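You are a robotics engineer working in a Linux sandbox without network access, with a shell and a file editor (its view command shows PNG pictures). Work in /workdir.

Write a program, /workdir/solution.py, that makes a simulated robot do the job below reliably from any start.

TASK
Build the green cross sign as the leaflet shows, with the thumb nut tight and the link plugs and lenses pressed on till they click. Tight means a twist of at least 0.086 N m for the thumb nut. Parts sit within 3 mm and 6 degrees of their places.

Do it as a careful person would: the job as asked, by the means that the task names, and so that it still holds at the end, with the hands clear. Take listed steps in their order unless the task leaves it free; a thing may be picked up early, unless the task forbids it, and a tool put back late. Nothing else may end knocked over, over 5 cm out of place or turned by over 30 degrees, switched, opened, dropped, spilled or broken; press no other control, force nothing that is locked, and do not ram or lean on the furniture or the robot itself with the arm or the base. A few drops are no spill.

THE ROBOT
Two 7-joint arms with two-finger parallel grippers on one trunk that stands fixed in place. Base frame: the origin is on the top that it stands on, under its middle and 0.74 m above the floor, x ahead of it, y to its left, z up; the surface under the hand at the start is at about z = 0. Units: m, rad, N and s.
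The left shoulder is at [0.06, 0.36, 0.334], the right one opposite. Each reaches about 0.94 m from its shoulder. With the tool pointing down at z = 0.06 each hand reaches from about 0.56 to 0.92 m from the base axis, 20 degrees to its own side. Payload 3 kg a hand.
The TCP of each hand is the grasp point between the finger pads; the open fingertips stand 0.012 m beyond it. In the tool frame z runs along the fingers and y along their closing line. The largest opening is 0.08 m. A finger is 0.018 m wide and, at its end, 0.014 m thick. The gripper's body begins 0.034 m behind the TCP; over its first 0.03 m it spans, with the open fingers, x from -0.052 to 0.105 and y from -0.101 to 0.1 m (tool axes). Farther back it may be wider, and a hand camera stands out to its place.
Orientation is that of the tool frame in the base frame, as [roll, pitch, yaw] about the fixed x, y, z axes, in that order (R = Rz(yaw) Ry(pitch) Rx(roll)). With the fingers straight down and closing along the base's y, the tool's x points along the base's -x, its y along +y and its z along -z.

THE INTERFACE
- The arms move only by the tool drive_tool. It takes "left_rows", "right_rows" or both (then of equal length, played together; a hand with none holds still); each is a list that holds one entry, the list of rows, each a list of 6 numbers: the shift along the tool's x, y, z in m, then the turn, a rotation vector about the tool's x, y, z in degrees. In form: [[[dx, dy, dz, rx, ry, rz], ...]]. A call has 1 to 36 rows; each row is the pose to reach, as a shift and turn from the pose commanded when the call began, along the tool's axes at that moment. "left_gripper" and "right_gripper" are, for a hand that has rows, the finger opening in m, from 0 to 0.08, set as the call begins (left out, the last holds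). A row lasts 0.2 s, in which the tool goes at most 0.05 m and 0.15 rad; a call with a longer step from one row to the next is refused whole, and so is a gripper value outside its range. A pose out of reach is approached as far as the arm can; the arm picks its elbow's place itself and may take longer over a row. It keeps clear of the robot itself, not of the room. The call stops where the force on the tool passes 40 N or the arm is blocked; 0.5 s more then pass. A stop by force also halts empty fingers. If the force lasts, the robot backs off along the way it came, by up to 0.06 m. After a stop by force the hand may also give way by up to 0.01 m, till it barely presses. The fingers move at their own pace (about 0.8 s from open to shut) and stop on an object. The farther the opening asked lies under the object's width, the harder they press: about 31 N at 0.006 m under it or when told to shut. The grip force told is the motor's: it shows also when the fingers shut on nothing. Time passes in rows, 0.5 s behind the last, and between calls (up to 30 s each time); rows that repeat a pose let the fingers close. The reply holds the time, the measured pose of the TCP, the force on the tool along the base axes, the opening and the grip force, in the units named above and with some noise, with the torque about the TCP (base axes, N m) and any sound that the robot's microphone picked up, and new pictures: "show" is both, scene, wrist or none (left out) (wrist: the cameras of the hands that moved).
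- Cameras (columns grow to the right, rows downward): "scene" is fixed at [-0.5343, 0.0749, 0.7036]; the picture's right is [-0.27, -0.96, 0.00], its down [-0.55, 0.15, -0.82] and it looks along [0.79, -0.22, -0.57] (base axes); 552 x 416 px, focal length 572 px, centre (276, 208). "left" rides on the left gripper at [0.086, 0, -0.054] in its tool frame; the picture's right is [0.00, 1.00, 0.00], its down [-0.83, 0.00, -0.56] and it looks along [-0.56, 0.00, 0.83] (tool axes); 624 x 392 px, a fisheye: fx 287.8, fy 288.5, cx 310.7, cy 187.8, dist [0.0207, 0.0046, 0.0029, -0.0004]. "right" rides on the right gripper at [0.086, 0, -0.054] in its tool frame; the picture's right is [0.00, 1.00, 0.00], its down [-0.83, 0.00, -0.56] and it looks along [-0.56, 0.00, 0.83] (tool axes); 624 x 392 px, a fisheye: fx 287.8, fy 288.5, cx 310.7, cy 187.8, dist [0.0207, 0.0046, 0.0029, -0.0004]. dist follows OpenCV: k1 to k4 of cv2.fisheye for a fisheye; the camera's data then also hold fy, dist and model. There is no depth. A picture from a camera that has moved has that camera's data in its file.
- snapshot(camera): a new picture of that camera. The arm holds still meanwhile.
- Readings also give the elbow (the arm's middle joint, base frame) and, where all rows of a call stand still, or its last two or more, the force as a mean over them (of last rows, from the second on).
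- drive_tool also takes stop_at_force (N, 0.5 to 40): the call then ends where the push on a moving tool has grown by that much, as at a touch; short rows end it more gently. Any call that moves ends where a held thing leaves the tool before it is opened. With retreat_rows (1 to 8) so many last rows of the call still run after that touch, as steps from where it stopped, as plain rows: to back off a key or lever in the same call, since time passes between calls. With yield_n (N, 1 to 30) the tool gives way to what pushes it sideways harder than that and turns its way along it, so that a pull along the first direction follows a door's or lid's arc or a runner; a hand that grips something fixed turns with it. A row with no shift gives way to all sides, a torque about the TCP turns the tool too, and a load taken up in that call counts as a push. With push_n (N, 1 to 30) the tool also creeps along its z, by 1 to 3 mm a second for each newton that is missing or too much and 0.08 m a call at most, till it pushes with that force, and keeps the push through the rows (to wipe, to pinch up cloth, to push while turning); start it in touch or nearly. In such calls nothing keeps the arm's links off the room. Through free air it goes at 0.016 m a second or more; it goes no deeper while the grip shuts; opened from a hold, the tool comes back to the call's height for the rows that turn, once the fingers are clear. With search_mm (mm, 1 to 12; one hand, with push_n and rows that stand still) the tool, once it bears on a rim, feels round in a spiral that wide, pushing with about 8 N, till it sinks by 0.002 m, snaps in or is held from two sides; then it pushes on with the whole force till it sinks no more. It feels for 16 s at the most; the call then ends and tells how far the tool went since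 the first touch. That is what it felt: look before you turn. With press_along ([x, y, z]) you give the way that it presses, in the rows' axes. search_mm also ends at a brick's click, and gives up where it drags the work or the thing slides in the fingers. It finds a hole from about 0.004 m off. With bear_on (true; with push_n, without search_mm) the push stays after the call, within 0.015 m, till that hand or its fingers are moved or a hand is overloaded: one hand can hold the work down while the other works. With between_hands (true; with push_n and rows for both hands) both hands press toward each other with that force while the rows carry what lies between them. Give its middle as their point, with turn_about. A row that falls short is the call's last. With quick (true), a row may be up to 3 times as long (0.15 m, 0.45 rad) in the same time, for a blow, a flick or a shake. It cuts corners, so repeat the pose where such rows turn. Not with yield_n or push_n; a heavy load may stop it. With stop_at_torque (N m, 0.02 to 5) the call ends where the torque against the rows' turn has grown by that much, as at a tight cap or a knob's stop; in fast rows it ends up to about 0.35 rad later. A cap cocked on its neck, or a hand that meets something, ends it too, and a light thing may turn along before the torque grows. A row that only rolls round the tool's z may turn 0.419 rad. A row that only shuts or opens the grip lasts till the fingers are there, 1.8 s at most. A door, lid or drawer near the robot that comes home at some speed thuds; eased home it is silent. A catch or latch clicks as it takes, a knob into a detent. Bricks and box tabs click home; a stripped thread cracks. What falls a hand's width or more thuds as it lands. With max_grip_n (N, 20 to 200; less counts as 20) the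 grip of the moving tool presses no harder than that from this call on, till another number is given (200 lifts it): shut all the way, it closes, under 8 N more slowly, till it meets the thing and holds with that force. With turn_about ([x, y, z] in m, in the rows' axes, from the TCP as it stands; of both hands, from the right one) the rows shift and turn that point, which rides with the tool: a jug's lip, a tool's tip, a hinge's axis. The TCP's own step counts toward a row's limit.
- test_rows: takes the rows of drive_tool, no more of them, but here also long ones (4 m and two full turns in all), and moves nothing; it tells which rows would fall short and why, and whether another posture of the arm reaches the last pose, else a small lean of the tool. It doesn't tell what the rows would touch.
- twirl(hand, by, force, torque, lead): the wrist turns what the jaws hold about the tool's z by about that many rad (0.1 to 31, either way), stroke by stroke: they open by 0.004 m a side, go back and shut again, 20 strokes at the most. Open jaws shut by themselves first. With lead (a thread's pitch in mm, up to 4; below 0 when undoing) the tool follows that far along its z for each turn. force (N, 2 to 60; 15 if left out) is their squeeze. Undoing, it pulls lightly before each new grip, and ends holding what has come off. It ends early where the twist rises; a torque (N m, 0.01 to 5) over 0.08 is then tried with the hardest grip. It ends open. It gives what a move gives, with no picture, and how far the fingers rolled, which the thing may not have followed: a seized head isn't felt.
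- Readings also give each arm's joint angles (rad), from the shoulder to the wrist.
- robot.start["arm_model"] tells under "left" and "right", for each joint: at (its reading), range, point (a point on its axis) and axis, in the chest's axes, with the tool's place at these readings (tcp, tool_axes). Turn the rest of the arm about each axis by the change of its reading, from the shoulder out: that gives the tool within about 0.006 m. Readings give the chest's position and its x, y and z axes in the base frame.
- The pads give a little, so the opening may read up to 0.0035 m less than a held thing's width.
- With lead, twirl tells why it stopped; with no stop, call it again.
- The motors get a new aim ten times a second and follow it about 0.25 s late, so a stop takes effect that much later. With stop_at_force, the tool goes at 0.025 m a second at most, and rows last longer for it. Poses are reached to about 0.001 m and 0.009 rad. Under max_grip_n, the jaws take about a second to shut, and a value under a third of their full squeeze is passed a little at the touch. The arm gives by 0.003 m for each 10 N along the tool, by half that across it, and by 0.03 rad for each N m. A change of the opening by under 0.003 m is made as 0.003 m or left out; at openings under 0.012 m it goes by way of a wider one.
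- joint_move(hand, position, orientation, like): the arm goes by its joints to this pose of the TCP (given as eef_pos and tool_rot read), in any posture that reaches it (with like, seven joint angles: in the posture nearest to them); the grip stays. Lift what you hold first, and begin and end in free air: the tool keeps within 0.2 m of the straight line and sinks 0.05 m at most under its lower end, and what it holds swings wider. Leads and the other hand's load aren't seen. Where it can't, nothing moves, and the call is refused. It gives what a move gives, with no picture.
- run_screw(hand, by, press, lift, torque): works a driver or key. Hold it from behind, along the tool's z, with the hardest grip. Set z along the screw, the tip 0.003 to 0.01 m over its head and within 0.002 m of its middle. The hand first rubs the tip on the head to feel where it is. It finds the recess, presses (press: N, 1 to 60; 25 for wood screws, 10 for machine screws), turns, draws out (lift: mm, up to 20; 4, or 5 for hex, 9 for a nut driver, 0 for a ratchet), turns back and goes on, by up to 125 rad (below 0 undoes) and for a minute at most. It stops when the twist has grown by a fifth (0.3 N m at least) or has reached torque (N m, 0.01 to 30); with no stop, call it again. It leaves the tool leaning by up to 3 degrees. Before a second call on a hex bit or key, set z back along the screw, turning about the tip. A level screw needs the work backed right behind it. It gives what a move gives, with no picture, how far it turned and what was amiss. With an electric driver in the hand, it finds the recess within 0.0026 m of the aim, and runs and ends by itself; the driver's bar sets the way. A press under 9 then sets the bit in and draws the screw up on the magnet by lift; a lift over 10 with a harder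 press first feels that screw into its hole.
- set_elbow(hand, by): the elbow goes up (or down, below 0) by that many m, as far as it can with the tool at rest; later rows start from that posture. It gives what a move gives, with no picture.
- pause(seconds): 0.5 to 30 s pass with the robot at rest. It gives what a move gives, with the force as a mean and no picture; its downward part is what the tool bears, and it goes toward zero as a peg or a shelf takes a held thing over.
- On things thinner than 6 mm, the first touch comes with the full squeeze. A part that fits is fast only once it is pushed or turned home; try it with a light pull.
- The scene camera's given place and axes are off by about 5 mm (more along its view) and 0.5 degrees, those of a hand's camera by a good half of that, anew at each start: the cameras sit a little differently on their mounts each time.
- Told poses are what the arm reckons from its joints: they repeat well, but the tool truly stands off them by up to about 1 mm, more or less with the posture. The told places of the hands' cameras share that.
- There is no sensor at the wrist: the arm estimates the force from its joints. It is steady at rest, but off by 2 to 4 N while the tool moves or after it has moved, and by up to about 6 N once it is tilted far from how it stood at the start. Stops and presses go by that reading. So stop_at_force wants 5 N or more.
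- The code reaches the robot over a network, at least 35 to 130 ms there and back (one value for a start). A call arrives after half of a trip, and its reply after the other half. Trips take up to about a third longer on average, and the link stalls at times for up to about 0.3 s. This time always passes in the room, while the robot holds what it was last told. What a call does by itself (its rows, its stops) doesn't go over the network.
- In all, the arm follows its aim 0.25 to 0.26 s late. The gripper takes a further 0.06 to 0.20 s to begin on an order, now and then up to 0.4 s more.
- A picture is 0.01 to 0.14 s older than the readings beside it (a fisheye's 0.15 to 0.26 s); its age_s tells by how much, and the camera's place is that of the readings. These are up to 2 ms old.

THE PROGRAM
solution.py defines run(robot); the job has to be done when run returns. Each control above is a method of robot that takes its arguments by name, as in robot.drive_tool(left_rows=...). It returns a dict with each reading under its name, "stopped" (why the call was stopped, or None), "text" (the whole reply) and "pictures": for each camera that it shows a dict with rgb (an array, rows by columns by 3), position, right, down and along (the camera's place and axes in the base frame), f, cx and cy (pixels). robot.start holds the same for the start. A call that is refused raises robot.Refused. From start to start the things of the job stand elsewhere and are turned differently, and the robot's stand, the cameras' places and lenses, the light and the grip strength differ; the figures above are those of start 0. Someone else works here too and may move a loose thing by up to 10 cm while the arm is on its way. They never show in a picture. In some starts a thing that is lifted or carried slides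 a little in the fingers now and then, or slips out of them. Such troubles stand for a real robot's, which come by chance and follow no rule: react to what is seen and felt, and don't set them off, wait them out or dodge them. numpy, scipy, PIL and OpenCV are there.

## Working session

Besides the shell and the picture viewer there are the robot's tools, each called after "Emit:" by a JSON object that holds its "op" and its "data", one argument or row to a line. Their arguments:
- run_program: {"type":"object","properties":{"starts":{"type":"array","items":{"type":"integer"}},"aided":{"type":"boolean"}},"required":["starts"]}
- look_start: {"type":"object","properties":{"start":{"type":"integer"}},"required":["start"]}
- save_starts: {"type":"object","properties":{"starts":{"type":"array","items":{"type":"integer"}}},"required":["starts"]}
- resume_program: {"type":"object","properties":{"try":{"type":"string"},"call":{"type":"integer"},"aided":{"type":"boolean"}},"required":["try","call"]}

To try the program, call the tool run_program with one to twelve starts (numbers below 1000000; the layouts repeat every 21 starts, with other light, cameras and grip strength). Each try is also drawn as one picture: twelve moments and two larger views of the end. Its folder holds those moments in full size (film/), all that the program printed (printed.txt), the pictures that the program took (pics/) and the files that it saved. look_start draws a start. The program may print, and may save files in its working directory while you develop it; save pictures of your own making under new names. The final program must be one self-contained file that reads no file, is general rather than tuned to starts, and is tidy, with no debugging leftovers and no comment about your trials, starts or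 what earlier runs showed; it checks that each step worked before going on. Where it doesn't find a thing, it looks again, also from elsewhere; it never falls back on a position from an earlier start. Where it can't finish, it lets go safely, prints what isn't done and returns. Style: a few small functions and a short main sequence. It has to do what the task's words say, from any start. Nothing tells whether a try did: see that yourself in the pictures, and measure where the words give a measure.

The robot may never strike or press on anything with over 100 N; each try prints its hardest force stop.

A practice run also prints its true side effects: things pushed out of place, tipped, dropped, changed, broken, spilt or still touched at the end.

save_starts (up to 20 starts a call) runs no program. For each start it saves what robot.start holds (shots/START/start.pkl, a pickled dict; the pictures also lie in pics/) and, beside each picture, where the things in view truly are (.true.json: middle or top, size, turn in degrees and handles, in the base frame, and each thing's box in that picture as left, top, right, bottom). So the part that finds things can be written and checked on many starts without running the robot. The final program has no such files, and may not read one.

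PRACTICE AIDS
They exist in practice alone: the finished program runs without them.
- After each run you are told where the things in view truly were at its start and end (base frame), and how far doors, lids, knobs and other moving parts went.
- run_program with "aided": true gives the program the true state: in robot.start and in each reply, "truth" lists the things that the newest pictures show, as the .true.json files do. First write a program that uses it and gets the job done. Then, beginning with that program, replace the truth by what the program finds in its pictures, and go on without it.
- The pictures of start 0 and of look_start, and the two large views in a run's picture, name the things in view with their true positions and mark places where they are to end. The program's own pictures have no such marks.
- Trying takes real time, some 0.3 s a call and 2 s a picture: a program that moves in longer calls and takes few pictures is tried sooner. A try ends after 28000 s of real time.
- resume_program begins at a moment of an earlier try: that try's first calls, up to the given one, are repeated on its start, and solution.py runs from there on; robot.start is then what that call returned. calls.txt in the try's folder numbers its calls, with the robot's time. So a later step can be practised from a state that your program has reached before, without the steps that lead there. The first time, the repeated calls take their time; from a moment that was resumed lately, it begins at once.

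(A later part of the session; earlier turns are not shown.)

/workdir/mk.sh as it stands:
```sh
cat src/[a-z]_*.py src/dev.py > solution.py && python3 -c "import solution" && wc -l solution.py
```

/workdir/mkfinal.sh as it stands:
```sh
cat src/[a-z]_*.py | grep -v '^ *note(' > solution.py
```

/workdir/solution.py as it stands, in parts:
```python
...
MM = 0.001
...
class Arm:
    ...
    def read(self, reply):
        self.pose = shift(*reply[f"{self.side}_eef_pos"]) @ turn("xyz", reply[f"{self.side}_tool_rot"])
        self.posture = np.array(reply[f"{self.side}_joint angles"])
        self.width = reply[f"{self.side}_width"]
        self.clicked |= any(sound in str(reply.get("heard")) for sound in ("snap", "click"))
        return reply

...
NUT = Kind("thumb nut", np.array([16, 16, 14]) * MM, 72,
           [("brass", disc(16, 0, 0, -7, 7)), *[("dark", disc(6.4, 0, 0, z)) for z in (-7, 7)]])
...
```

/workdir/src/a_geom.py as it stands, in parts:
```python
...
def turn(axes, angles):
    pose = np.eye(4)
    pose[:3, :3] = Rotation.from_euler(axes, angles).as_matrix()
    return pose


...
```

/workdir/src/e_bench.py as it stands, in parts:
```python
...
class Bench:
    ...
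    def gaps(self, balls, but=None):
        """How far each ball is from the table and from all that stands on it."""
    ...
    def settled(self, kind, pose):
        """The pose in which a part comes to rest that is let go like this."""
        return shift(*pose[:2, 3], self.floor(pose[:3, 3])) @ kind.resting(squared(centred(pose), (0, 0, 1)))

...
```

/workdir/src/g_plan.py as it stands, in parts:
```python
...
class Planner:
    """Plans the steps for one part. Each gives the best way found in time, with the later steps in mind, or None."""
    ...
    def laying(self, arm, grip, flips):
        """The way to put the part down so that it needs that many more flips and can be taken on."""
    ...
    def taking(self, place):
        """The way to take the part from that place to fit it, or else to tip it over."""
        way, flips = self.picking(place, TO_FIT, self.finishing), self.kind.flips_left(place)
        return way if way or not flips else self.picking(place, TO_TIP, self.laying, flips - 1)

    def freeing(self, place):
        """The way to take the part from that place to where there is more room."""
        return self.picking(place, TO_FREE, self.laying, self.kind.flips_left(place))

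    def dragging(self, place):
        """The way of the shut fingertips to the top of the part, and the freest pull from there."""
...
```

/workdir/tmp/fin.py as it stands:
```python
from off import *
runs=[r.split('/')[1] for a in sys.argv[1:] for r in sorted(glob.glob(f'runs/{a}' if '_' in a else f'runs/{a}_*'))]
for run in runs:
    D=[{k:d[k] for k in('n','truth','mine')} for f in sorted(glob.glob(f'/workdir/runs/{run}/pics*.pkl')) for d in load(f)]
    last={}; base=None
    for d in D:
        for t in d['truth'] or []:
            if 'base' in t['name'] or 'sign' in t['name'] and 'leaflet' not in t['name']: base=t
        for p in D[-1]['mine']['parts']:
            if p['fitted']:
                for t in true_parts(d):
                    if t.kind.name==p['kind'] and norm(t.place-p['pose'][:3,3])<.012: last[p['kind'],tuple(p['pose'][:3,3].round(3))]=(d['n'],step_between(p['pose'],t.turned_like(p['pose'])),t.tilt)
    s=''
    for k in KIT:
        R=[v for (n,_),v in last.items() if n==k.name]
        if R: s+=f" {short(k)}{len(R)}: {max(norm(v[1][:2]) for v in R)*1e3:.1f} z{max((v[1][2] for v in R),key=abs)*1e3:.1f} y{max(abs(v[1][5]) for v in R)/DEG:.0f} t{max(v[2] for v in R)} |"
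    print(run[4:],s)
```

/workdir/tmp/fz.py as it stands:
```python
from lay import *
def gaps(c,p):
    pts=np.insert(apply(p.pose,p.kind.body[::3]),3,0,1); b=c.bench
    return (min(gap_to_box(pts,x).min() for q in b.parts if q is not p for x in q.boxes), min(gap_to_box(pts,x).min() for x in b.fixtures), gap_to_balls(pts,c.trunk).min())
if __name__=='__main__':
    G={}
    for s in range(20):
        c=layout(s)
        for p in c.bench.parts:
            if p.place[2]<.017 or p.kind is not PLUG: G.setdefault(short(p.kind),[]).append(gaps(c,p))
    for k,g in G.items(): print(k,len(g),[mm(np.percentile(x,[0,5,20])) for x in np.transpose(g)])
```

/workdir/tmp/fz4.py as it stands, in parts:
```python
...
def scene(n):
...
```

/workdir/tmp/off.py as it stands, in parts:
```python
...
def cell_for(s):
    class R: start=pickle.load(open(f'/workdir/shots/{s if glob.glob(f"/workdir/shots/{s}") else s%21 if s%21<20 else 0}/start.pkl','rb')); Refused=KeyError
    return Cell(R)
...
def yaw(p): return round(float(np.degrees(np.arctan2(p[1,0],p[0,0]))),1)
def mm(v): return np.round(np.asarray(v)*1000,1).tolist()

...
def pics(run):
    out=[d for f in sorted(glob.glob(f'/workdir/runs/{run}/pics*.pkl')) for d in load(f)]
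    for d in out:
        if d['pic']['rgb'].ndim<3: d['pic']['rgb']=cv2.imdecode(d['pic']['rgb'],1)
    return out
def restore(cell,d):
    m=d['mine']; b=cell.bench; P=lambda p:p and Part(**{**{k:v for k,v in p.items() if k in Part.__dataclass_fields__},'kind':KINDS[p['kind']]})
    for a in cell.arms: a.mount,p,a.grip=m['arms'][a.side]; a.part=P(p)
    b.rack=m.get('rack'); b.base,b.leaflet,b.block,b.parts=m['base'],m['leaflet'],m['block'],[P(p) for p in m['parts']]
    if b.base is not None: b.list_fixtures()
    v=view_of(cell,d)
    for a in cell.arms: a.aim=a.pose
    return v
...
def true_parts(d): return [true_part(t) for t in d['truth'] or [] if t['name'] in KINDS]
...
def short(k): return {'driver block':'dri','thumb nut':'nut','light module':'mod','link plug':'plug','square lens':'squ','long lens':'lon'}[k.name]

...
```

```bash
cd /workdir && cat > tmp/x.py <<'EOF'
from fz4 import *
for n in 150,155,321:
    c,p=scene(n); t=time.time(); d=Planner(c,p,1.5*MM).dragging(p.pose)
    print(n,short(p.kind),mm(p.place),yaw(p.pose),mm(gaps(c,p)),d and (d[0].arm.side,mm(d[1][:2,3])),round(time.time()-t,1))
    if d:
        p.pose=c.bench.settled(p.kind,d[1]@p.pose); P=Planner(c,p,2*MM); print('  then',bool(P.taking(p.pose) or P.freeing(p.pose)))
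D=pics('041_start106'); c=cell_for(106)
d=[d for d in D if d['n']==737][0]; restore(c,d); a=c.left
for ghost in 1,0:
  if not ghost: c.bench.parts=[p for p in c.bench.parts if p.fitted]
  for flip in 0,1:
    P=Planner(c,a.part,0); t=time.time(); w=P.laying(a,a.grip@turn('z',np.pi*flip),1)
    print(ghost,flip,w and (mm(w.path[-1][:3,3]),w.cost),round(time.time()-t,1),len(P.stages))
EOF
OMP_NUM_THREADS=1 python3 tmp/x.py; OMP_NUM_THREADS=1 timeout 500 python3 tmp/lay.py
```

```text
150 dri [234.5, -293.5, 6.0] -56.2 [3.2, 14.4, 88.5] None 0.1
155 plug [495.3, -269.1, 6.0] -38.4 [3.0, 11.4, 355.3] ('right', [13.4, -32.3]) 0.1
  then True
321 mod [421.5, -356.0, 13.0] 132.2 [10.6, 4.4, 259.5] ('right', [13.4, -32.3]) 0.1
  then True
1 0 ([262.8, 7.2, 56.3], np.float64(7.5916924360840685)) 5.0 1
1 1 ([262.8, 7.2, 56.3], np.float64(7.570949698987317)) 5.3 1
0 0 ([170.7, -56.0, 50.4], np.float64(6.0252274873728044)) 2.1 3
0 1 ([170.7, -56.0, 50.4], np.float64(6.0459689756035235)) 6.6 3
0 17s 
1 14s 
2 14s 
3 16s 
4 17s 
5 14s 
6 17s 
7 12s 
8 13s 
9 15s 
10 22s thu:LS11!
11 16s 
12 12s 
13 19s 
14 44s lon:RS5(13s) lon:RS11(13s)
15 15s 
16 18s 
17 11s 
18 27s 
19 12s 
```

```bash
cd /workdir && sh mk.sh && rm -rf tmp/src_bak_042 && cp -r src tmp/src_bak_042
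```

```text
2021 solution.py
```

Emit:
{"op": "run_program", "data": {
  "starts": [106,117,118,119,120,121,122,124,126,127,128,129],
  "aided": true
}}

```text
start 106: the program ran to its end; ended at 1424 s after 782 calls; force stops 0; side effects: none; picture: runs/042_start106/film.png
truly, at the start (base frame, m): driver block middle [0.325, 0.191, 0.006], turned 29.0 degrees; light module middle [0.212, -0.037, 0.006], turned -33.0 degrees; light module middle [0.262, 0.007, 0.006], turned 138.0 degrees; light module middle [0.294, 0.075, 0.006], turned -13.0 degrees; light module middle [0.111, 0.17, 0.006], turned 53.0 degrees; thumb nut middle [0.36, 0.03, 0.007], turned -100.0 degrees; square lens middle [0.373, -0.433, 0.021], turned 155.0 degrees; link plug middle [0.099, 0.095, 0.006], turned 42.0 degrees; long lens middle [0.436, -0.489, 0.021], turned -138.0 degrees; link plug middle [0.168, 0.071, 0.014], turned -47.0 degrees; long lens middle [0.485, -0.318, 0.021], turned -69.0 degrees; long lens middle [0.585, -0.233, 0.021], turned 44.0 degrees; link plug middle [0.099, -0.154, 0.006], turned 118.0 degrees; long lens middle [0.61, -0.328, 0.021], turned 48.0 degrees; side panel middle [0.61, -0.418, 0.046], turned -135.0 degrees; side panel middle [0.638, -0.446, 0.046], turned 45.0 degrees
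truly, at the end (base frame, m): light module middle [0.308, -0.222, 0.028], turned -135.0 degrees; square lens middle [0.358, -0.173, 0.038], turned -135.0 degrees; long lens middle [0.308, -0.123, 0.038], turned 135.0 degrees; long lens middle [0.408, -0.123, 0.038], turned 45.0 degrees; long lens middle [0.408, -0.222, 0.038], turned -45.0 degrees; long lens middle [0.308, -0.222, 0.038], turned -135.0 degrees

start 117: the program ran to its end; ended at 1413 s after 748 calls; force stops 0; side effects: none; picture: runs/042_start117/film.png
truly, at the start (base frame, m): driver block middle [0.054, -0.092, 0.006], turned 137.0 degrees; light module middle [0.154, -0.078, 0.006], turned -65.0 degrees; light module middle [0.273, 0.216, 0.006], turned -136.0 degrees; light module middle [0.222, -0.016, 0.006], turned 146.0 degrees; light module middle [0.328, 0.062, 0.006], turned -50.0 degrees; thumb nut middle [0.388, 0.202, 0.007], turned 123.0 degrees; square lens middle [0.529, -0.346, 0.021], turned 96.0 degrees; link plug middle [0.158, 0.203, 0.006], turned 88.0 degrees; long lens middle [0.256, -0.347, 0.021], turned -61.0 degrees; link plug middle [0.063, 0.099, 0.006], turned -116.0 degrees; long lens middle [0.429, -0.399, 0.021], turned 118.0 degrees; link plug middle [0.089, 0.198, 0.006], turned 142.0 degrees; long lens middle [0.561, -0.216, 0.021], turned 36.0 degrees; link plug middle [0.272, 0.025, 0.006], turned -140.0 degrees; long lens middle [0.708, -0.256, 0.021], turned -105.0 degrees; sign leaflet middle [0.551, 0.021, 0.133], turned -45.0 degrees
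truly, at the end (base frame, m): light module middle [0.308, -0.223, 0.028], turned -135.0 degrees; square lens middle [0.358, -0.173, 0.038], turned -45.0 degrees; long lens middle [0.308, -0.222, 0.038], turned -135.0 degrees; long lens middle [0.408, -0.123, 0.038], turned 45.0 degrees; long lens middle [0.408, -0.222, 0.038], turned -45.0 degrees; long lens middle [0.308, -0.123, 0.038], turned 135.0 degrees

start 118: the program ran to its end; ended at 1742 s after 929 calls; force stops 0; side effects: none; picture: runs/042_start118/film.png
truly, at the start (base frame, m): driver block middle [0.171, -0.106, 0.006], turned -41.0 degrees; light module middle [0.267, -0.002, 0.006], turned 134.0 degrees; light module middle [0.18, -0.307, 0.006], turned -126.0 degrees; light module middle [0.257, 0.189, 0.006], turned -65.0 degrees; light module middle [0.329, 0.159, 0.006], turned -127.0 degrees; thumb nut middle [0.188, 0.175, 0.007], turned 136.0 degrees; square lens middle [0.302, -0.499, 0.021], turned 72.0 degrees; link plug middle [0.181, -0.004, 0.006], turned -137.0 degrees; long lens middle [0.491, -0.293, 0.021], turned 131.0 degrees; link plug middle [0.327, 0.049, 0.006], turned -141.0 degrees; long lens middle [0.554, -0.376, 0.021], turned 34.0 degrees; link plug middle [0.239, -0.074, 0.006], turned -104.0 degrees; long lens middle [0.574, -0.236, 0.021], turned 62.0 degrees; link plug middle [0.133, -0.187, 0.006], turned 75.0 degrees; long lens middle [0.633, -0.298, 0.021], turned 46.0 degrees; sign leaflet middle [0.551, 0.021, 0.133], turned -45.0 degrees
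truly, at the end (base frame, m): light module middle [0.308, -0.222, 0.028], turned -135.0 degrees; square lens middle [0.358, -0.173, 0.038], turned -45.0 degrees; long lens middle [0.308, -0.123, 0.038], turned 135.0 degrees; long lens middle [0.308, -0.222, 0.038], turned -135.0 degrees; long lens middle [0.408, -0.123, 0.038], turned 45.0 degrees; long lens middle [0.408, -0.222, 0.038], turned -45.0 degrees

start 119: the program ran to its end; ended at 1546 s after 830 calls; force stops 0; side effects: none; picture: runs/042_start119/film.png
truly, at the start (base frame, m): driver block middle [0.163, -0.122, 0.006], turned -51.0 degrees; light module middle [0.177, -0.048, 0.006], turned -58.0 degrees; light module middle [0.153, -0.244, 0.006], turned 100.0 degrees; light module middle [0.249, 0.174, 0.006], turned -77.0 degrees; light module middle [0.271, 0.081, 0.006], turned -122.0 degrees; thumb nut middle [0.273, -0.322, 0.007], turned -83.0 degrees; square lens middle [0.445, -0.376, 0.021], turned -53.0 degrees; link plug middle [0.043, -0.075, 0.006], turned -180.0 degrees; long lens middle [0.219, -0.399, 0.021], turned -164.0 degrees; link plug middle [0.305, -0.005, 0.006], turned 79.0 degrees; long lens middle [0.739, -0.268, 0.021], turned 140.0 degrees; link plug middle [0.069, 0.157, 0.006], turned 108.0 degrees; long lens middle [0.515, -0.269, 0.021], turned 36.0 degrees; link plug middle [0.225, 0.003, 0.006], turned 74.0 degrees; long lens middle [0.577, -0.346, 0.021], turned 46.0 degrees; sign leaflet middle [0.525, 0.046, 0.133], turned -46.0 degrees
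truly, at the end (base frame, m): light module middle [0.308, -0.222, 0.028], turned -136.0 degrees; square lens middle [0.358, -0.173, 0.038], turned -45.0 degrees; long lens middle [0.408, -0.222, 0.038], turned -45.0 degrees; long lens middle [0.308, -0.123, 0.038], turned 135.0 degrees; long lens middle [0.408, -0.123, 0.038], turned 45.0 degrees; long lens middle [0.308, -0.222, 0.038], turned -135.0 degrees

start 120: the program ran to its end; ended at 1283 s after 684 calls; force stops 0; side effects: none; picture: runs/042_start120/film.png
truly, at the start (base frame, m): driver block middle [0.078, -0.202, 0.006], turned -98.0 degrees; light module middle [0.31, 0.071, 0.006], turned -24.0 degrees; light module middle [0.179, -0.28, 0.006], turned 36.0 degrees; light module middle [0.227, -0.013, 0.006], turned -56.0 degrees; light module middle [0.279, 0.168, 0.006], turned -50.0 degrees; thumb nut middle [0.236, 0.147, 0.007], turned -67.0 degrees; square lens middle [0.445, -0.457, 0.021], turned -120.0 degrees; link plug middle [0.148, -0.037, 0.006], turned -105.0 degrees; long lens middle [0.285, -0.338, 0.021], turned 141.0 degrees; link plug middle [0.359, 0.185, 0.006], turned -171.0 degrees; long lens middle [0.54, -0.362, 0.021], turned 36.0 degrees; link plug middle [0.208, -0.081, 0.006], turned 1.0 degrees; long lens middle [0.588, -0.243, 0.021], turned 38.0 degrees; link plug middle [0.207, 0.115, 0.014], turned -44.0 degrees; long lens middle [0.735, -0.224, 0.021], turned -47.0 degrees; sign leaflet middle [0.551, 0.021, 0.133], turned -45.0 degrees
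truly, at the end (base frame, m): light module middle [0.308, -0.222, 0.028], turned -134.0 degrees; square lens middle [0.358, -0.173, 0.038], turned -45.0 degrees; long lens middle [0.308, -0.222, 0.038], turned -135.0 degrees; long lens middle [0.308, -0.123, 0.038], turned 135.0 degrees; long lens middle [0.408, -0.222, 0.038], turned -45.0 degrees; long lens middle [0.408, -0.123, 0.038], turned 45.0 degrees

start 121: the program ran to its end; ended at 1287 s after 694 calls; force stops 0; side effects: none; picture: runs/042_start121/film.png
truly, at the start (base frame, m): driver block middle [0.118, -0.243, 0.006], turned -167.0 degrees; light module middle [0.146, 0.169, 0.006], turned 83.0 degrees; light module middle [0.279, 0.002, 0.006], turned 41.0 degrees; light module middle [0.028, -0.094, 0.006], turned -47.0 degrees; light module middle [0.293, 0.153, 0.006], turned -58.0 degrees; thumb nut middle [0.158, -0.194, 0.007], turned 168.0 degrees; square lens middle [0.454, -0.334, 0.021], turned 131.0 degrees; link plug middle [0.137, -0.094, 0.006], turned -128.0 degrees; long lens middle [0.211, -0.344, 0.021], turned 111.0 degrees; link plug middle [0.088, -0.04, 0.006], turned -28.0 degrees; long lens middle [0.39, -0.427, 0.021], turned -160.0 degrees; link plug middle [0.03, 0.104, 0.006], turned 4.0 degrees; long lens middle [0.553, -0.296, 0.021], turned 65.0 degrees; link plug middle [0.203, -0.082, 0.006], turned 127.0 degrees; long lens middle [0.698, -0.257, 0.021], turned 112.0 degrees; sign leaflet middle [0.551, 0.021, 0.133], turned -45.0 degrees
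truly, at the end (base frame, m): light module middle [0.308, -0.223, 0.028], turned -135.0 degrees; square lens middle [0.358, -0.173, 0.038], turned 135.0 degrees; long lens middle [0.308, -0.222, 0.038], turned -135.0 degrees; long lens middle [0.308, -0.123, 0.038], turned 135.0 degrees; long lens middle [0.408, -0.123, 0.038], turned 45.0 degrees; long lens middle [0.408, -0.222, 0.038], turned -45.0 degrees

start 122: the program ran to its end; ended at 1674 s after 884 calls; force stops 0; side effects: none; picture: runs/042_start122/film.png
truly, at the start (base frame, m): driver block middle [0.067, -0.182, 0.006], turned -2.0 degrees; light module middle [0.209, -0.074, 0.006], turned -57.0 degrees; light module middle [0.232, -0.024, 0.006], turned -43.0 degrees; light module middle [0.332, 0.042, 0.006], turned -17.0 degrees; light module middle [0.206, 0.229, 0.006], turned 23.0 degrees; thumb nut middle [0.042, -0.131, 0.007], turned -137.0 degrees; square lens middle [0.257, -0.34, 0.021], turned 120.0 degrees; link plug middle [0.215, -0.24, 0.006], turned -48.0 degrees; long lens middle [0.467, -0.321, 0.021], turned 43.0 degrees; link plug middle [0.142, -0.226, 0.006], turned -113.0 degrees; long lens middle [0.375, -0.417, 0.021], turned 55.0 degrees; link plug middle [0.252, 0.153, 0.006], turned 42.0 degrees; long lens middle [0.553, -0.228, 0.021], turned 41.0 degrees; link plug middle [0.105, 0.201, 0.006], turned -43.0 degrees; long lens middle [0.751, -0.202, 0.021], turned -123.0 degrees; sign leaflet middle [0.545, 0.04, 0.133], turned -45.0 degrees
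truly, at the end (base frame, m): light module middle [0.308, -0.223, 0.028], turned -135.0 degrees; square lens middle [0.358, -0.173, 0.038], turned -45.0 degrees; long lens middle [0.408, -0.123, 0.038], turned 45.0 degrees; long lens middle [0.308, -0.222, 0.038], turned -135.0 degrees; long lens middle [0.308, -0.123, 0.038], turned 135.0 degrees; long lens middle [0.408, -0.222, 0.038], turned -45.0 degrees

start 124: the program ran to its end; ended at 1614 s after 872 calls; force stops 0; side effects: none; picture: runs/042_start124/film.png
truly, at the start (base frame, m): driver block middle [0.214, -0.323, 0.006], turned 169.0 degrees; light module middle [0.234, -0.073, 0.006], turned -150.0 degrees; light module middle [0.222, 0.229, 0.006], turned -14.0 degrees; light module middle [0.269, 0.048, 0.006], turned -51.0 degrees; light module middle [0.325, 0.066, 0.006], turned -46.0 degrees; thumb nut middle [0.119, -0.036, 0.007], turned -1.0 degrees; square lens middle [0.331, -0.408, 0.021], turned 98.0 degrees; link plug middle [0.158, -0.122, 0.006], turned 35.0 degrees; long lens middle [0.509, -0.356, 0.021], turned -49.0 degrees; link plug middle [0.166, -0.015, 0.006], turned -132.0 degrees; long lens middle [0.426, -0.496, 0.021], turned 80.0 degrees; link plug middle [0.215, 0.028, 0.006], turned 149.0 degrees; long lens middle [0.553, -0.241, 0.021], turned 71.0 degrees; link plug middle [0.067, 0.102, 0.006], turned 136.0 degrees; long lens middle [0.713, -0.253, 0.021], turned -119.0 degrees; sign leaflet middle [0.551, 0.021, 0.133], turned -45.0 degrees
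truly, at the end (base frame, m): light module middle [0.308, -0.223, 0.028], turned -135.0 degrees; square lens middle [0.358, -0.173, 0.038], turned -45.0 degrees; long lens middle [0.408, -0.222, 0.038], turned -45.0 degrees; long lens middle [0.308, -0.222, 0.038], turned -135.0 degrees; long lens middle [0.408, -0.123, 0.038], turned 45.0 degrees; long lens middle [0.308, -0.123, 0.038], turned 135.0 degrees

start 126: the program ran to its end; ended at 1389 s after 741 calls; force stops 0; side effects: none; picture: runs/042_start126/film.png
truly, at the start (base frame, m): driver block middle [0.141, -0.142, 0.006], turned 80.0 degrees; light module middle [0.107, -0.244, 0.006], turned -65.0 degrees; light module middle [0.295, 0.095, 0.006], turned 48.0 degrees; light module middle [0.207, 0.0, 0.006], turned 128.0 degrees; light module middle [0.155, 0.189, 0.006], turned 154.0 degrees; thumb nut middle [0.049, -0.1, 0.007], turned 84.0 degrees; square lens middle [0.329, -0.402, 0.021], turned -121.0 degrees; link plug middle [0.258, -0.042, 0.006], turned -135.0 degrees; long lens middle [0.434, -0.349, 0.021], turned 48.0 degrees; link plug middle [0.193, -0.062, 0.006], turned -3.0 degrees; long lens middle [0.573, -0.344, 0.021], turned 46.0 degrees; link plug middle [0.314, 0.17, 0.006], turned 136.0 degrees; long lens middle [0.552, -0.22, 0.021], turned 31.0 degrees; link plug middle [0.282, 0.005, 0.006], turned -51.0 degrees; long lens middle [0.726, -0.233, 0.021], turned -141.0 degrees; sign leaflet middle [0.565, 0.005, 0.133], turned -44.0 degrees
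truly, at the end (base frame, m): light module middle [0.308, -0.222, 0.028], turned -135.0 degrees; light module middle [0.407, -0.222, 0.028], turned -45.0 degrees; square lens middle [0.358, -0.173, 0.038], turned 45.0 degrees; long lens middle [0.408, -0.123, 0.038], turned 45.0 degrees; long lens middle [0.408, -0.222, 0.038], turned -45.0 degrees; long lens middle [0.308, -0.123, 0.038], turned 135.0 degrees; long lens middle [0.308, -0.222, 0.038], turned -135.0 degrees

start 127: the program ran to its end; ended at 1385 s after 744 calls; force stops 0; side effects: none; picture: runs/042_start127/film.png
truly, at the start (base frame, m): driver block middle [0.325, 0.191, 0.006], turned 29.0 degrees; light module middle [0.212, -0.037, 0.006], turned -33.0 degrees; light module middle [0.262, 0.007, 0.006], turned 138.0 degrees; light module middle [0.294, 0.075, 0.006], turned -13.0 degrees; light module middle [0.111, 0.17, 0.006], turned 53.0 degrees; thumb nut middle [0.36, 0.03, 0.007], turned -100.0 degrees; square lens middle [0.373, -0.433, 0.021], turned 155.0 degrees; link plug middle [0.099, 0.095, 0.006], turned 42.0 degrees; long lens middle [0.436, -0.489, 0.021], turned -138.0 degrees; link plug middle [0.168, 0.071, 0.014], turned -47.0 degrees; long lens middle [0.485, -0.318, 0.021], turned -69.0 degrees; long lens middle [0.585, -0.233, 0.021], turned 44.0 degrees; link plug middle [0.099, -0.154, 0.006], turned 118.0 degrees; long lens middle [0.61, -0.328, 0.021], turned 48.0 degrees; sign leaflet middle [0.541, 0.039, 0.133], turned -45.0 degrees; side panel middle [0.61, -0.418, 0.046], turned -135.0 degrees
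truly, at the end (base frame, m): light module middle [0.308, -0.223, 0.028], turned -135.0 degrees; square lens middle [0.358, -0.173, 0.038], turned -135.0 degrees; long lens middle [0.308, -0.123, 0.038], turned 135.0 degrees; long lens middle [0.408, -0.123, 0.038], turned 45.0 degrees; long lens middle [0.408, -0.222, 0.038], turned -45.0 degrees; long lens middle [0.308, -0.222, 0.038], turned -135.0 degrees

start 128: the program ran to its end; ended at 1511 s after 839 calls; force stops 0; side effects: none; picture: runs/042_start128/film.png
truly, at the start (base frame, m): driver block middle [0.058, -0.177, 0.006], turned -152.0 degrees; light module middle [0.154, -0.079, 0.006], turned 47.0 degrees; light module middle [0.199, -0.272, 0.006], turned 79.0 degrees; light module middle [0.28, 0.04, 0.006], turned -43.0 degrees; light module middle [0.333, 0.054, 0.006], turned -52.0 degrees; thumb nut middle [0.236, -0.08, 0.007], turned -51.0 degrees; square lens middle [0.364, -0.509, 0.021], turned 47.0 degrees; link plug middle [0.132, -0.158, 0.006], turned 12.0 degrees; long lens middle [0.255, -0.359, 0.021], turned -166.0 degrees; link plug middle [0.18, -0.003, 0.006], turned 37.0 degrees; long lens middle [0.49, -0.399, 0.021], turned 12.0 degrees; link plug middle [0.297, 0.169, 0.006], turned -64.0 degrees; long lens middle [0.587, -0.31, 0.021], turned 59.0 degrees; link plug middle [0.239, -0.012, 0.006], turned -80.0 degrees; long lens middle [0.728, -0.235, 0.021], turned 11.0 degrees; sign leaflet middle [0.541, 0.032, 0.133], turned -45.0 degrees
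truly, at the end (base frame, m): light module middle [0.308, -0.222, 0.028], turned -135.0 degrees; square lens middle [0.358, -0.173, 0.038], turned 135.0 degrees; long lens middle [0.308, -0.123, 0.038], turned 135.0 degrees; long lens middle [0.408, -0.222, 0.038], turned -45.0 degrees; long lens middle [0.308, -0.222, 0.038], turned -135.0 degrees; long lens middle [0.408, -0.123, 0.038], turned 45.0 degrees

start 129: the program ran to its end; ended at 1481 s after 801 calls; force stops 0; side effects: none; picture: runs/042_start129/film.png
truly, at the start (base frame, m): driver block middle [0.228, -0.401, 0.006], turned 93.0 degrees; light module middle [0.203, -0.078, 0.006], turned -148.0 degrees; light module middle [0.256, -0.01, 0.006], turned -47.0 degrees; light module middle [0.236, 0.235, 0.006], turned -99.0 degrees; light module middle [0.318, 0.033, 0.006], turned 16.0 degrees; thumb nut middle [0.123, -0.1, 0.007], turned -19.0 degrees; square lens middle [0.401, -0.461, 0.021], turned -177.0 degrees; link plug middle [0.154, -0.189, 0.006], turned -135.0 degrees; long lens middle [0.468, -0.345, 0.021], turned 46.0 degrees; link plug middle [0.275, 0.081, 0.006], turned 111.0 degrees; long lens middle [0.578, -0.341, 0.021], turned 39.0 degrees; link plug middle [0.085, 0.131, 0.006], turned 94.0 degrees; long lens middle [0.546, -0.234, 0.021], turned 48.0 degrees; link plug middle [0.355, 0.229, 0.006], turned 138.0 degrees; long lens middle [0.657, -0.269, 0.021], turned -147.0 degrees; sign leaflet middle [0.551, 0.021, 0.133], turned -45.0 degrees
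truly, at the end (base frame, m): light module middle [0.308, -0.222, 0.028], turned -135.0 degrees; square lens middle [0.358, -0.173, 0.038], turned -135.0 degrees; long lens middle [0.408, -0.123, 0.038], turned 45.0 degrees; long lens middle [0.308, -0.222, 0.038], turned -135.0 degrees; long lens middle [0.308, -0.123, 0.038], turned 135.0 degrees; long lens middle [0.408, -0.222, 0.038], turned -45.0 degrees
```

```bash
cd /workdir; cat tmp/s2.sh; sh tmp/s2.sh 042 2>&1 | cut -c1-220 | head -120; python3 tmp/fin.py 042 2>&1 | cut -c1-200 | head -30; cat runs/042_*/printed.txt
```

```text
python3 tmp/sm.py $@ | sed -E 's/[0-9]+:found \[[^]]*\] \[[^]]*\] +[0-9.]+//g; s/[0-9]+:grip [a-z]+ \[[^]]*\] \[[^]]*\]//g; s/[0-9]+:laid [0-9. ]+0 //g; s/[0-9]+<thud >//g; s/ [LP]\b//g; s/ is not where it was/ moved/; s/ +/ /g' | tr -d '\n' | sed 's/==/\n==/g'; echo

== start106:  252!!a mod slipped 293:mod short7  348!!plug moved  386!!a plug slipped  529!!a plug slipped 618:plug short8 620:plug searched [2.5 -0.2 -1.2 -0.3 -0.2 -0.2] 622:plug home [-2.6 0.3 0.7 0.3 -0.5 0]  808!!lo
== start117:  577!!a plug slipped  733!!a lon slipped | refs 5 snaps 9
== start118:  666!!a squ slipped  849!!lon differs  898!!a lon slipped | refs 2 snaps 9
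== start119: 75:dri short6  80!!dri did not go into its seat 149:mod short8  369!!plug moved 612:plug searched [-2.6 0.2 -0.8 0.2 0.2 0.2] 614:plug home [-2.5 0.1 -0.2 0.3 -0.2 -0.4] 836:lon short27 | refs 32 snaps 9
== start120: 498:pressed 0.28 False 502:pressed 0 False 506:pressed 0.4 False 510:pressed -0.25 False 514:pressed 0.15 True 602:plug home [0.5 0 -2.2 -0.1 -0.2 0.3] | refs 1 snaps 9
== start121: | refs 5 snaps 9
== start122:  291!!fingers met something on their way to mod  347!!a mod slipped  918!!lon differs  923!!lon differs | refs 3 snaps 9
== start124: 102:dri short5  124!!fingers did not shut on nut 284:mod short9 345:mod short8 402:mod short7 462:plug short14 464:plug searched [2.4 -1.1 -1.3 0.1 0.8 -0.4] 466:plug home [-2.9 -0.9 0 -0.2 1.1 0.3] 515:plug
== start126: 206:mod short7 215:mod seated [1.7 -1.1 -0.3 0 0 -0.1] [0.97 46.7]  677!!lon differs  822!!a lon slipped | refs 1 snaps 9
== start127:  429!!plug moved  596!!plug moved  764!!lon differs | refs 16 snaps 9
== start128:  79!!a dri slipped  427!!a plug slipped 529:pressed 0.28 False 533:pressed 0 False 537:pressed 0.4 True 620:plug short9 622:plug searched [3.3 0 -1.8 0 -0.6 0.7] 624:plug home [-2.5 0.3 1.0 0 -0.6 -0.8]  812
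== start129:  194!!a mod slipped  575!!plug differs  752!!a lon slipped  815!!lon differs | refs 3 snaps 9
start106  dri1: 0.6 z-0.0 y0 t0 | nut1: 0.6 z-0.0 y2 t0 | mod4: 1.2 z-0.0 y0 t0 | plug4: 0.9 z0.5 y0 t0 | squ1: 0.6 z-0.0 y0 t0 | lon3: 0.6 z-0.0 y0 t0 |
start117  dri1: 0.7 z0.0 y0 t0 | nut1: 0.5 z0.0 y2 t0 | mod4: 0.7 z0.0 y0 t0 | plug4: 0.8 z0.5 y0 t0 | squ1: 0.5 z0.0 y0 t0 | lon3: 0.8 z0.0 y0 t0 |
start118  dri1: 0.9 z-0.0 y0 t0 | nut1: 0.9 z-0.0 y1 t0 | mod4: 1.1 z-0.0 y0 t0 | plug4: 0.4 z0.5 y0 t2 | squ1: 0.9 z-0.0 y0 t0 | lon3: 1.0 z-0.0 y0 t0 |
start119  dri1: 0.2 z-0.0 y0 t0 | nut1: 0.2 z-0.0 y1 t0 | mod4: 0.7 z-0.0 y1 t0 | plug4: 0.7 z0.5 y1 t2 | squ1: 0.2 z-0.0 y0 t0 | lon3: 0.8 z-0.0 y0 t0 |
start120  dri1: 0.9 z-0.0 y0 t0 | nut1: 0.2 z-0.0 y1 t0 | mod4: 1.0 z-0.0 y1 t0 | plug4: 1.4 z0.5 y1 t2 | squ1: 0.2 z-0.0 y0 t0 | lon3: 0.8 z-0.0 y0 t0 |
start121  dri1: 0.7 z-0.0 y0 t0 | nut1: 0.7 z-0.0 y2 t0 | mod4: 0.8 z-0.0 y0 t0 | plug4: 0.9 z0.5 y0 t2 | squ1: 0.7 z-0.0 y0 t0 | lon3: 0.8 z-0.0 y0 t0 |
start122  dri1: 0.7 z-0.0 y0 t0 | nut1: 0.7 z-0.0 y2 t0 | mod4: 1.2 z-0.0 y1 t0 | plug4: 1.3 z0.5 y1 t2 | squ1: 0.7 z-0.0 y0 t0 | lon3: 0.7 z-0.0 y0 t0 |
start124  dri1: 0.8 z0.0 y0 t0 | nut1: 0.8 z0.0 y1 t0 | mod4: 1.1 z0.0 y1 t0 | plug4: 1.2 z0.5 y1 t1 | squ1: 0.8 z0.0 y0 t0 | lon3: 1.2 z0.0 y0 t0 |
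start126  dri1: 0.8 z-0.0 y0 t0 | nut1: 1.0 z-0.0 y1 t0 | mod4: 1.5 z-0.0 y0 t0 | plug4: 1.2 z0.5 y0 t2 | squ1: 1.0 z-0.0 y0 t0 | lon3: 1.1 z-0.0 y0 t0 |
start127  dri1: 0.3 z-0.0 y0 t0 | nut1: 1.0 z-0.0 y2 t0 | mod4: 1.2 z-0.0 y1 t0 | plug4: 1.4 z0.5 y1 t1 | squ1: 1.0 z-0.0 y0 t0 | lon3: 1.2 z-0.0 y0 t0 |
start128  dri1: 0.3 z0.0 y0 t0 | nut1: 0.3 z0.0 y2 t0 | mod4: 1.0 z0.0 y0 t0 | plug4: 0.9 z0.5 y1 t2 | squ1: 0.3 z0.0 y0 t0 | lon3: 0.6 z0.0 y0 t0 |
start129  dri1: 0.6 z0.0 y0 t0 | nut1: 0.6 z0.0 y2 t0 | mod4: 0.8 z0.0 y0 t0 | plug4: 1.3 z0.5 y0 t1 | squ1: 0.6 z0.0 y0 t0 | lon3: 0.6 z0.0 y0 t0 |
```

```bash
cd /workdir && sh tmp/s2.sh 042 2>&1 | grep -E 'start(106|124|128)' | cut -c200-700; cat tmp/lg.py; python3 tmp/lg.py 042_start124 112 130 | cut -c1-250; echo; python3 tmp/lg.py 042_start119 70 92 | cut -c1-250; echo; python3 tmp/lg.py 042_start119 830 845 | cut -c1-250
```

```text
 0.3 -0.5 0]  808!!lon differs | refs 7 snaps 9
0.2 1.1 0.3] 515:plug short14  520!!plug did not go into its seat 527:plug short8 529:plug searched [3.3 -0.2 -0.9 0.2 0.1 1.1] 531:plug home [3.8 -0.2 0.2 0.1 -0.1 -1.1] 619:plug short8 630:pressed 0.28 False 634:pressed 0 True 722:plug short9  803!!a lon slipped  855!!lon differs 880:lon home [0.6 -1.1 -2.1 -0.1 -0.1 0]  933!!a lon slipped | refs 11 snaps 9
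1.0 0 -0.6 -0.8]  812!!a lon slipped | refs 0 snaps 9
import sys,re
f,a,b=sys.argv[1],int(sys.argv[2]),int(sys.argv[3]); Q=len(sys.argv)>4
for l in open(f'runs/{f}/log.txt').read().split('\n')[a-1:b]:
    if 'snapshot' in l: print('  snap',l.split()[1]); continue
    if not Q: l=re.sub(r" q \[[^]]*\]",'',l); l=re.sub(r", 'like': \[[^]]*\]",'',l); l=re.sub(r", 'orientation': \[[^]]*\]",'',l)
    l=re.sub(r" M \[[^]]*\]",'',l); l=re.sub(r"\| stopped.*",'',l)
    for x,y in (("'",''),('drive_tool ',''),('_rows',''),('-0.0,','0,'),(' 0.0,',' 0,'),('[0.0,','[0,'),(' None',''),(', ',' '),('position: ',''),('hand: ',''),('; the commanded pose is now the measured one',''),('0 0 0 0 0 0','still')): l=l.replace(x,y)
    print(l[:330])
# 101 177.5 {left: [still 1] left_gripper: 0.03} -> [0.3577 -0.1722 0.0936] F [0.3 0.5 -1.5] w 0.03 0.0  cpu2.1
# 102 179.3 joint_move {left [0.283 -0.144 0.188]} -> [0.2838 -0.1439 0.1887] F [0.9 -0.6 -0.3] w 0.03 0.2  cpu0.2
# 103 181.1 joint_move {left [0.13 -0.043 0.073]} -> [0.13 -0.0429 0.0728] F [-0.5 -0.9 -1.0] w 0.03 0.0  
# 104 181.9 {left: [still 1]} -> [0.1302 -0.0431 0.0729] F [-0.5 -0.9 -1.1] w 0.03 0.0  
  snap 105
>> seen thumb nut [-0.3 -1.4 0 0 0 0.6] 0.8302 0.0
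# 106 184.7 {left: [-0.0004 -0.0014 0.0301 -0.2038 -0.0019 -0.5603 7] stop_at_force: 7} -> [0.1219 -0.0366 0.0446] F [-0.9 -2.2 -0.8] w 0.03 0.0  cpu0.8
# 107 186.9 {left: [0.0099 0 0.0273 0 0 0 8] stop_at_force: 7} -> [0.1222 -0.0361 0.0164] F [-0.1 -2.5 -2.7] w 0.03 0.0  
# 108 188.1 {left: [still 1] left_gripper: 0.0} -> [0.1222 -0.0361 0.0162] F [-0.2 -2.5 -2.8] w 0.0 27.4  
# 109 189.1 {left: [still 1] left_gripper: 0.03} -> [0.1222 -0.0361 0.0162] F [-0.1 -2.5 -2.7] w 0.03 0.0  
# 110 190.1 {left: [-0.0099 0 -0.0273 0 0 0 2]} -> [0.122 -0.0365 0.0445] F [-0.7 0.1 -1.8] w 0.03 0.0  
# 111 191.3 {left: [0 0 -0.03 0 0 0 3]} -> [0.1309 -0.0417 0.0735] F [-0.6 -1.8 -1.4] w 0.03 0.1  
>> SETBACK the fingers did not shut on the thumb nut
# 112 193.1 joint_move {left [0.121 -0.078 0.17]} -> [0.1211 -0.0786 0.1706] F [-0.3 -2.5 -2.4] w 0.03 0.1  cpu0.2
# 113 193.8 {left: [still 1]} -> [0.1213 -0.0786 0.1704] F [-0.4 -2.7 -2.5] w 0.03 0.1  
  snap 114
# 115 196.9 joint_move {left [0.163 -0.036 0.17]} -> [0.1632 -0.036 0.1701] F [0.1 -0.7 -1.5] w 0.03 0.1  cpu0.2
# 116 197.7 {left: [still 1]} -> [0.1632 -0.036 0.1701] F [0.1 -0.7 -1.5] w 0.03 0.1  
  snap 117

# 68 131.8 {left: [still 1]} -> [0.3588 -0.174 0.0924] F [0.5 -0.6 -0.1] w 0.0398 28.2  
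  snap 69
>> grip driver block [-0.2 0 -0.4 0 -0.1 0.0] [0.7 0.0]
# 70 134.0 {left: [0.0002 0 0.0304 0.0253 0.0654 -0.0124 7] stop_at_force: 7} -> [0.3589 -0.1742 0.0621] F [0.6 -0.9 0.1] w 0.0398 27.9  cpu0.1
# 71 137.5 {left: [0.0001 0 0.027 0 0 0 14] stop_at_force: 7} -> [0.3592 -0.1743 0.0408] F [1.1 -1.5 -0.6] w 0.0395 27.5 stopped in row 14 (left hand): the force on the tool changed by as much as was asked; the commanded pose now lies on the rows lin
>> short 0.0056
# 72 145.6 {left: [still 3] push_n: 12 search_mm: 3} -> [0.3597 -0.1741 0.0406] F [-0.7 -0.2 -1.1] w 0.0395 26.9 stopped in row 3 (left hand): it sank and bears again or is held from two sides the left tool went since the first touch: [0.0007 0.0004 
>> searched [0.8 -0.4 -5.4 0.2 -0.4 0.7]
# 73 146.6 {left: [-0.0003 -0.0001 -0.0216 0 0 0 2]} -> [0.3596 -0.174 0.062] F [-1.2 -2.3 -1.4] w 0.0395 27.5  
# 74 147.8 {left: [-0.001 0.0003 -0.03 0 0 0 3]} -> [0.3586 -0.1736 0.0918] F [-0.3 -0.8 -1.5] w 0.0395 27.1  
>> SETBACK the driver block did not go into its seat
# 75 151.0 joint_move {left [0.359 -0.172 0.092]} -> [0.3589 -0.1714 0.092] F [0.2 -2.4 -1.1] w 0.0395 27.2  cpu0.2
# 76 151.8 {left: [still 1]} -> [0.359 -0.1715 0.0921] F [0.5 -2.3 -1.2] w 0.0395 27.5  
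  snap 77
>> grip driver block [-1.0 0 5.6 0 0.1 -0.0] [0.68 0.0]
# 78 155.2 {left: [0.001 0 0.0245 0.0095 -0.1352 0.0095 5] stop_at_force: 7} -> [0.359 -0.1713 0.0673] F [0.3 -0.5 0.2] w 0.0395 27.3  cpu1.8
# 79 158.7 {left: [0.0002 0 0.027 0 0 0 14] stop_at_force: 7} -> [0.3595 -0.1712 0.041] F [-0.4 -0.4 -0.9] w 0.0395 27.5  
>> short 0.0003
>> home [0 0.1 0.2 -0.2 0.1 -0.3]
# 80 159.6 {left: [still 1] left_gripper: 0.046} -> [0.3595 -0.1712 0.041] F [-0.2 -0.7 -0.5] w 0.0455 0.0  
# 81 160.6 {left: [-0.0002 0 -0.027 0 0 0 2]} -> [0.3592 -0.1714 0.0681] F [0.5 -1.3 -2.6] w 0.0455 0.0  
# 82 161.6 {left: [0 0 -0.03 0 0 0 2]} -> [0.3592 -0.1712 0.0978] F [-1.3 -1.6 -0.9] w 0.0455 0.0  
# 83 162.4 {left: [still 1]} -> [0.3596 -0.1709 0.0981] F [-1.5 -1.6 -1.5] w 0.0455 0.1  

# 718 1316.0 joint_move {left [0.308 -0.123 0.139]} -> [0.3087 -0.1233 0.1389] F [0.5 0.1 -1.1] w 0.0535 28.0  
# 719 1316.8 {left: [still 1]} -> [0.3086 -0.1232 0.1388] F [0.4 -0.1 -1.1] w 0.0535 27.8  
  snap 720
>> grip long lens [-0.2 0 0.2 0 0 0.0] [0.61 0.0]
# 721 1318.8 {left: [0.0002 0 0.0298 0.0083 0.0147 -0.0141 6] stop_at_force: 7} -> [0.3081 -0.1231 0.1093] F [0.6 0.4 0.3] w 0.0535 27.8  cpu0.1
# 722 1323.0 {left: [0 0 0.057 0 0 0 29] stop_at_force: 7} -> [0.3086 -0.1234 0.0792] F [0.3 -0.5 -0.5] w 0.0535 28.0 stopped in row 18 (left hand): the force on the tool changed by as much as was asked; the commanded pose now lies on the rows line a
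>> short 0.027
# 723 1326.5 {left: [still 3] push_n: 12 search_mm: 3} -> [0.3079 -0.1225 0.054] F [-1.8 0.1 1.8] w 0.0535 27.5 stopped in row 3 (left hand): it sank and bears again or is held from two sides the left tool went since the first touch: [-0.0006 0.0007 
>> searched [0.7 0.2 -1.8 0 0.2 -0.1]
# 724 1330.6 {left: [-0.0001 0 0.028 0 0 0 36] stop_at_force: 30} -> [0.3078 -0.1223 0.0526] F [-0.7 -0.8 1.3] w 0.0535 27.7 stopped in row 17 (left hand): the force on the tool changed by as much as was asked; the commanded pose now lies on the rows
>> home [1.0 -0.3 0.4 -0.1 -0.2 0.1]
# 725 1331.6 {left: [still 1] left_gripper: 0.06} -> [0.3078 -0.1223 0.0525] F [-0.6 -0.7 0.3] w 0.0595 0.1  
# 726 1333.0 {left: [0.0002 0 -0.0566 0 0 0 4]} -> [0.3077 -0.1227 0.109] F [0.4 -1.9 -2.9] w 0.0595 0.1  
# 727 1334.2 {left: [-0.0008 -0.0003 -0.03 0 0 0 3]} -> [0.308 -0.1233 0.1395] F [-0.5 -1.1 -2.4] w 0.0595 0.1  
# 728 1351.3 joint_move {left [0.438 -0.04 0.254]} -> [0.4378 -0.0392 0.2543] F [1.0 -2.0 -0.6] w 0.0595 0.2  cpu15.6
# 729 1353.3 joint_move {left [0.514 0.094 0.371]} -> [0.5144 0.0927 0.3701] F [0.9 -2.4 -1.3] w 0.0595 0.1  
```

```bash
cd /workdir && cat > tmp/x.py <<'EOF'
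from off import *
for d in pics('042_start124'):
    if 95<d['n']<135: print(d['n'],[(mm(p.place),p.tilt) for p in true_parts(d) if p.kind is NUT])
EOF
python3 tmp/x.py; grep -h -o 'cpu[0-9.]*' runs/042_*/log.txt | sed 's/cpu//' | sort -n | tail -8 | tr '\n' ' '; sh mkfinal.sh; python3 -W error -c "import solution"; wc solution.py; grep -n -E 'note\(|print\(|open\(|truth|#' solution.py; awk 'length>120' solution.py | wc -l
python3 - <<'EOF'
import ast,re
s=open('/workdir/solution.py').read(); t=ast.parse(s)
L=sorted(((n.end_lineno-n.lineno+1,n.name) for n in ast.walk(t) if isinstance(n,ast.FunctionDef)),reverse=True); print(len(L),L[:14])
names=[n.name for n in ast.walk(t) if isinstance(n,(ast.FunctionDef,ast.ClassDef))]+[x.id for n in t.body if isinstance(n,ast.Assign) for tt in n.targets for x in ast.walk(tt) if isinstance(x,ast.Name)]+[a.asname or a.name for n in t.body if isinstance(n,(ast.Import,ast.ImportFrom)) for a in n.names]
print('unused',[n for n in set(names) if len(re.findall(r'\b'+n+r'\b',s))<2])
import builtins,symtable
top=symtable.symtable(s,'s','exec'); G={x.get_name() for x in top.get_symbols() if x.is_assigned() or x.is_imported()}
def walk(tb):
    for x in tb.get_symbols():
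        if x.is_global() and x.is_referenced() and x.get_name() not in G and not hasattr(builtins,x.get_name()): print('undefined',tb.get_name(),x.get_name())
        if tb.get_type()=='function' and x.is_local() and not x.is_referenced() and x.get_name() not in('_','self') and not any(x.get_name() in c.get_identifiers() for c in tb.get_children()): print('unused local',tb.get_name(),x.get_name())
        if tb.get_type()=='function' and x.is_local() and x.get_name() in G and len(x.get_name())>1: print('shadows',tb.get_name(),x.get_name())
    for c in tb.get_children(): walk(c)
walk(top)
attrs={n.attr for n in ast.walk(t) if isinstance(n,ast.Attribute)}
import numpy as np,cv2
from scipy import ndimage
from scipy.spatial.transform import Rotation
defd=set(names)|{n.attr for n in ast.walk(t) if isinstance(n,ast.Attribute) and isinstance(n.ctx,ast.Store)}|{n.target.id for n in ast.walk(t) if isinstance(n,ast.AnnAssign)}
print([a for a in attrs-defd if not any(hasattr(m,a) for m in (np,np.ndarray,cv2,ndimage,Rotation,list,dict,str,set,np.random.Generator,np.random,np.linalg))])
EOF
```

```text
100 [([119.0, -36.0, 7.0], 0)]
105 [([119.0, -36.0, 7.0], 0)]
114 [([62.0, 26.0, 7.0], 0)]
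117 [([62.0, 26.0, 7.0], 0)]
120 [([62.0, 26.0, 7.0], 0)]
123 [([62.0, 26.0, 7.0], 0)]
39.2 40.5 40.6 40.7 40.7 41.2 41.3 41.4  1962 12404 96987 solution.py
42:# ---------------------------------------------------------------- geometry
151:# ---------------------------------------------------------------- the robot
380:# ---------------------------------------------------------------- the things
569:# ---------------------------------------------------------------- seeing
813:# ---------------------------------------------------------------- what stands where
1078:# ---------------------------------------------------------------- moving without touching anything
1237:# ---------------------------------------------------------------- choosing how a part gets to its seat
1514:# ---------------------------------------------------------------- looking about
1669:# ---------------------------------------------------------------- handling
1852:# ---------------------------------------------------------------- the job
1961:        print(f"Stopped because {setback}. Not fitted: {missing}.")
0
200 [(30, 'route'), (26, 'slack'), (23, 'fetch'), (23, 'capsules'), (22, 'tints'), (22, 'fit_one'), (21, 'grasps'), (21, 'find_fixtures'), (19, 'insert'), (18, 'survey'), (18, 'approach'), (17, 'seen_grips'), (17, 'meetings'), (17, 'lying')]
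unused []
unused local gap_to_balls others
unused local balls frames
unused local genexpr .0
unused local disc diameter
unused local disc x
unused local disc y
unused local disc heights
unused local fourfold tint
unused local fourfold points
unused local body lattice
unused local balls x
unused local genexpr .0
shadows outline run
unused local outline marks
unused local outline lead
unused local fit kind
unused local fit boxes
unused local misses motion
unused local misses motion
unused local misses slips
unused local stencil points
unused local find_fixture views
unused local find_fixture lift
unused local genexpr .0
unused local boxes but
unused local loose kind
unused local genexpr .0
unused local free_seats radius
unused local free_seats height
unused local free_seats taken
unused local gaps low
unused local gaps high
unused local lying boxes
unused local genexpr .0
shadows admit candidates
unused local genexpr .0
unused local genexpr .0
shadows leaning_guesses vector
unused local genexpr .0
unused local genexpr .0
unused local slack links
unused local genexpr .0
unused local leads_on stage
unused local genexpr .0
unused local genexpr .0
unused local lyings flips
unused local dragging top
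unused local genexpr .0
unused local overview height
unused local overview swivel
unused local genexpr .0
unused local survey above
unused local check_grip view
unused local sits_right view
unused local sits_right boxes
unused local neighbours distance
unused local neighbours balls
unused local genexpr .0
unused local genexpr .0
['test_rows', 'offsets', 'drive_tool', 'snapshot', 'spread', 'Refused', 'votes', 'share', 'giving', 'outward', 'merit', 'start']
```

```bash
cd /workdir && for f in runs/042_*/log.txt; do grep -n -B1 -E 'cpu(1[5-9]|[2-9][0-9])\.' $f | grep -v '^--' | sed -E 's/\{.*cpu/ cpu/; s/\{.*//' | cut -c1-40 | tr '\n' ' ' | cut -c1-420; echo; done
```

```text
53-# 53 snapshot  54:# 54 107.2 joint_move  cpu40.6 

53-# 53 snapshot  54:# 54 110.5 drive_tool  cpu36.7 

53-# 53 snapshot  54:# 54 107.6 drive_tool  cpu40.7 

54-# 54 snapshot  55:# 55 111.5 drive_tool  cpu41.4 775-# 669 1215.9 drive_tool  776:# 670 1235.0 joint_move  cpu17.8 843-# 727 1334.2 drive_tool  844:# 728 1351.3 joint_move  cpu15.6 899-# 774 1421.6 drive_tool  900:# 775 1437.8 drive_tool  cpu15.0 

53-# 53 snapshot  54:# 54 106.0 drive_tool  cpu40.7 

54-# 54 snapshot  55:# 55 108.6 drive_tool  cpu38.0 

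53-# 53 snapshot  54:# 54 113.2 drive_tool  cpu40.5 307-# 264 snapshot  308:# 265 602.4 joint_move  cpu15.6 325->> found light module [0.3386, -0.07 326:# 282 651.4 joint_move  cpu24.0 363->> found light module [0.3491, -0.06 364:# 316 721.6 joint_move  cpu17.6 

53-# 53 snapshot  54:# 54 107.5 drive_tool  cpu37.3 

53-# 53 snapshot  54:# 54 109.6 drive_tool  cpu39.2 

54-# 54 snapshot  55:# 55 111.6 joint_move  cpu41.3 

53-# 53 snapshot  54:# 54 105.7 drive_tool  cpu38.7 

54-# 54 snapshot  55:# 55 108.9 joint_move  cpu41.2 
```

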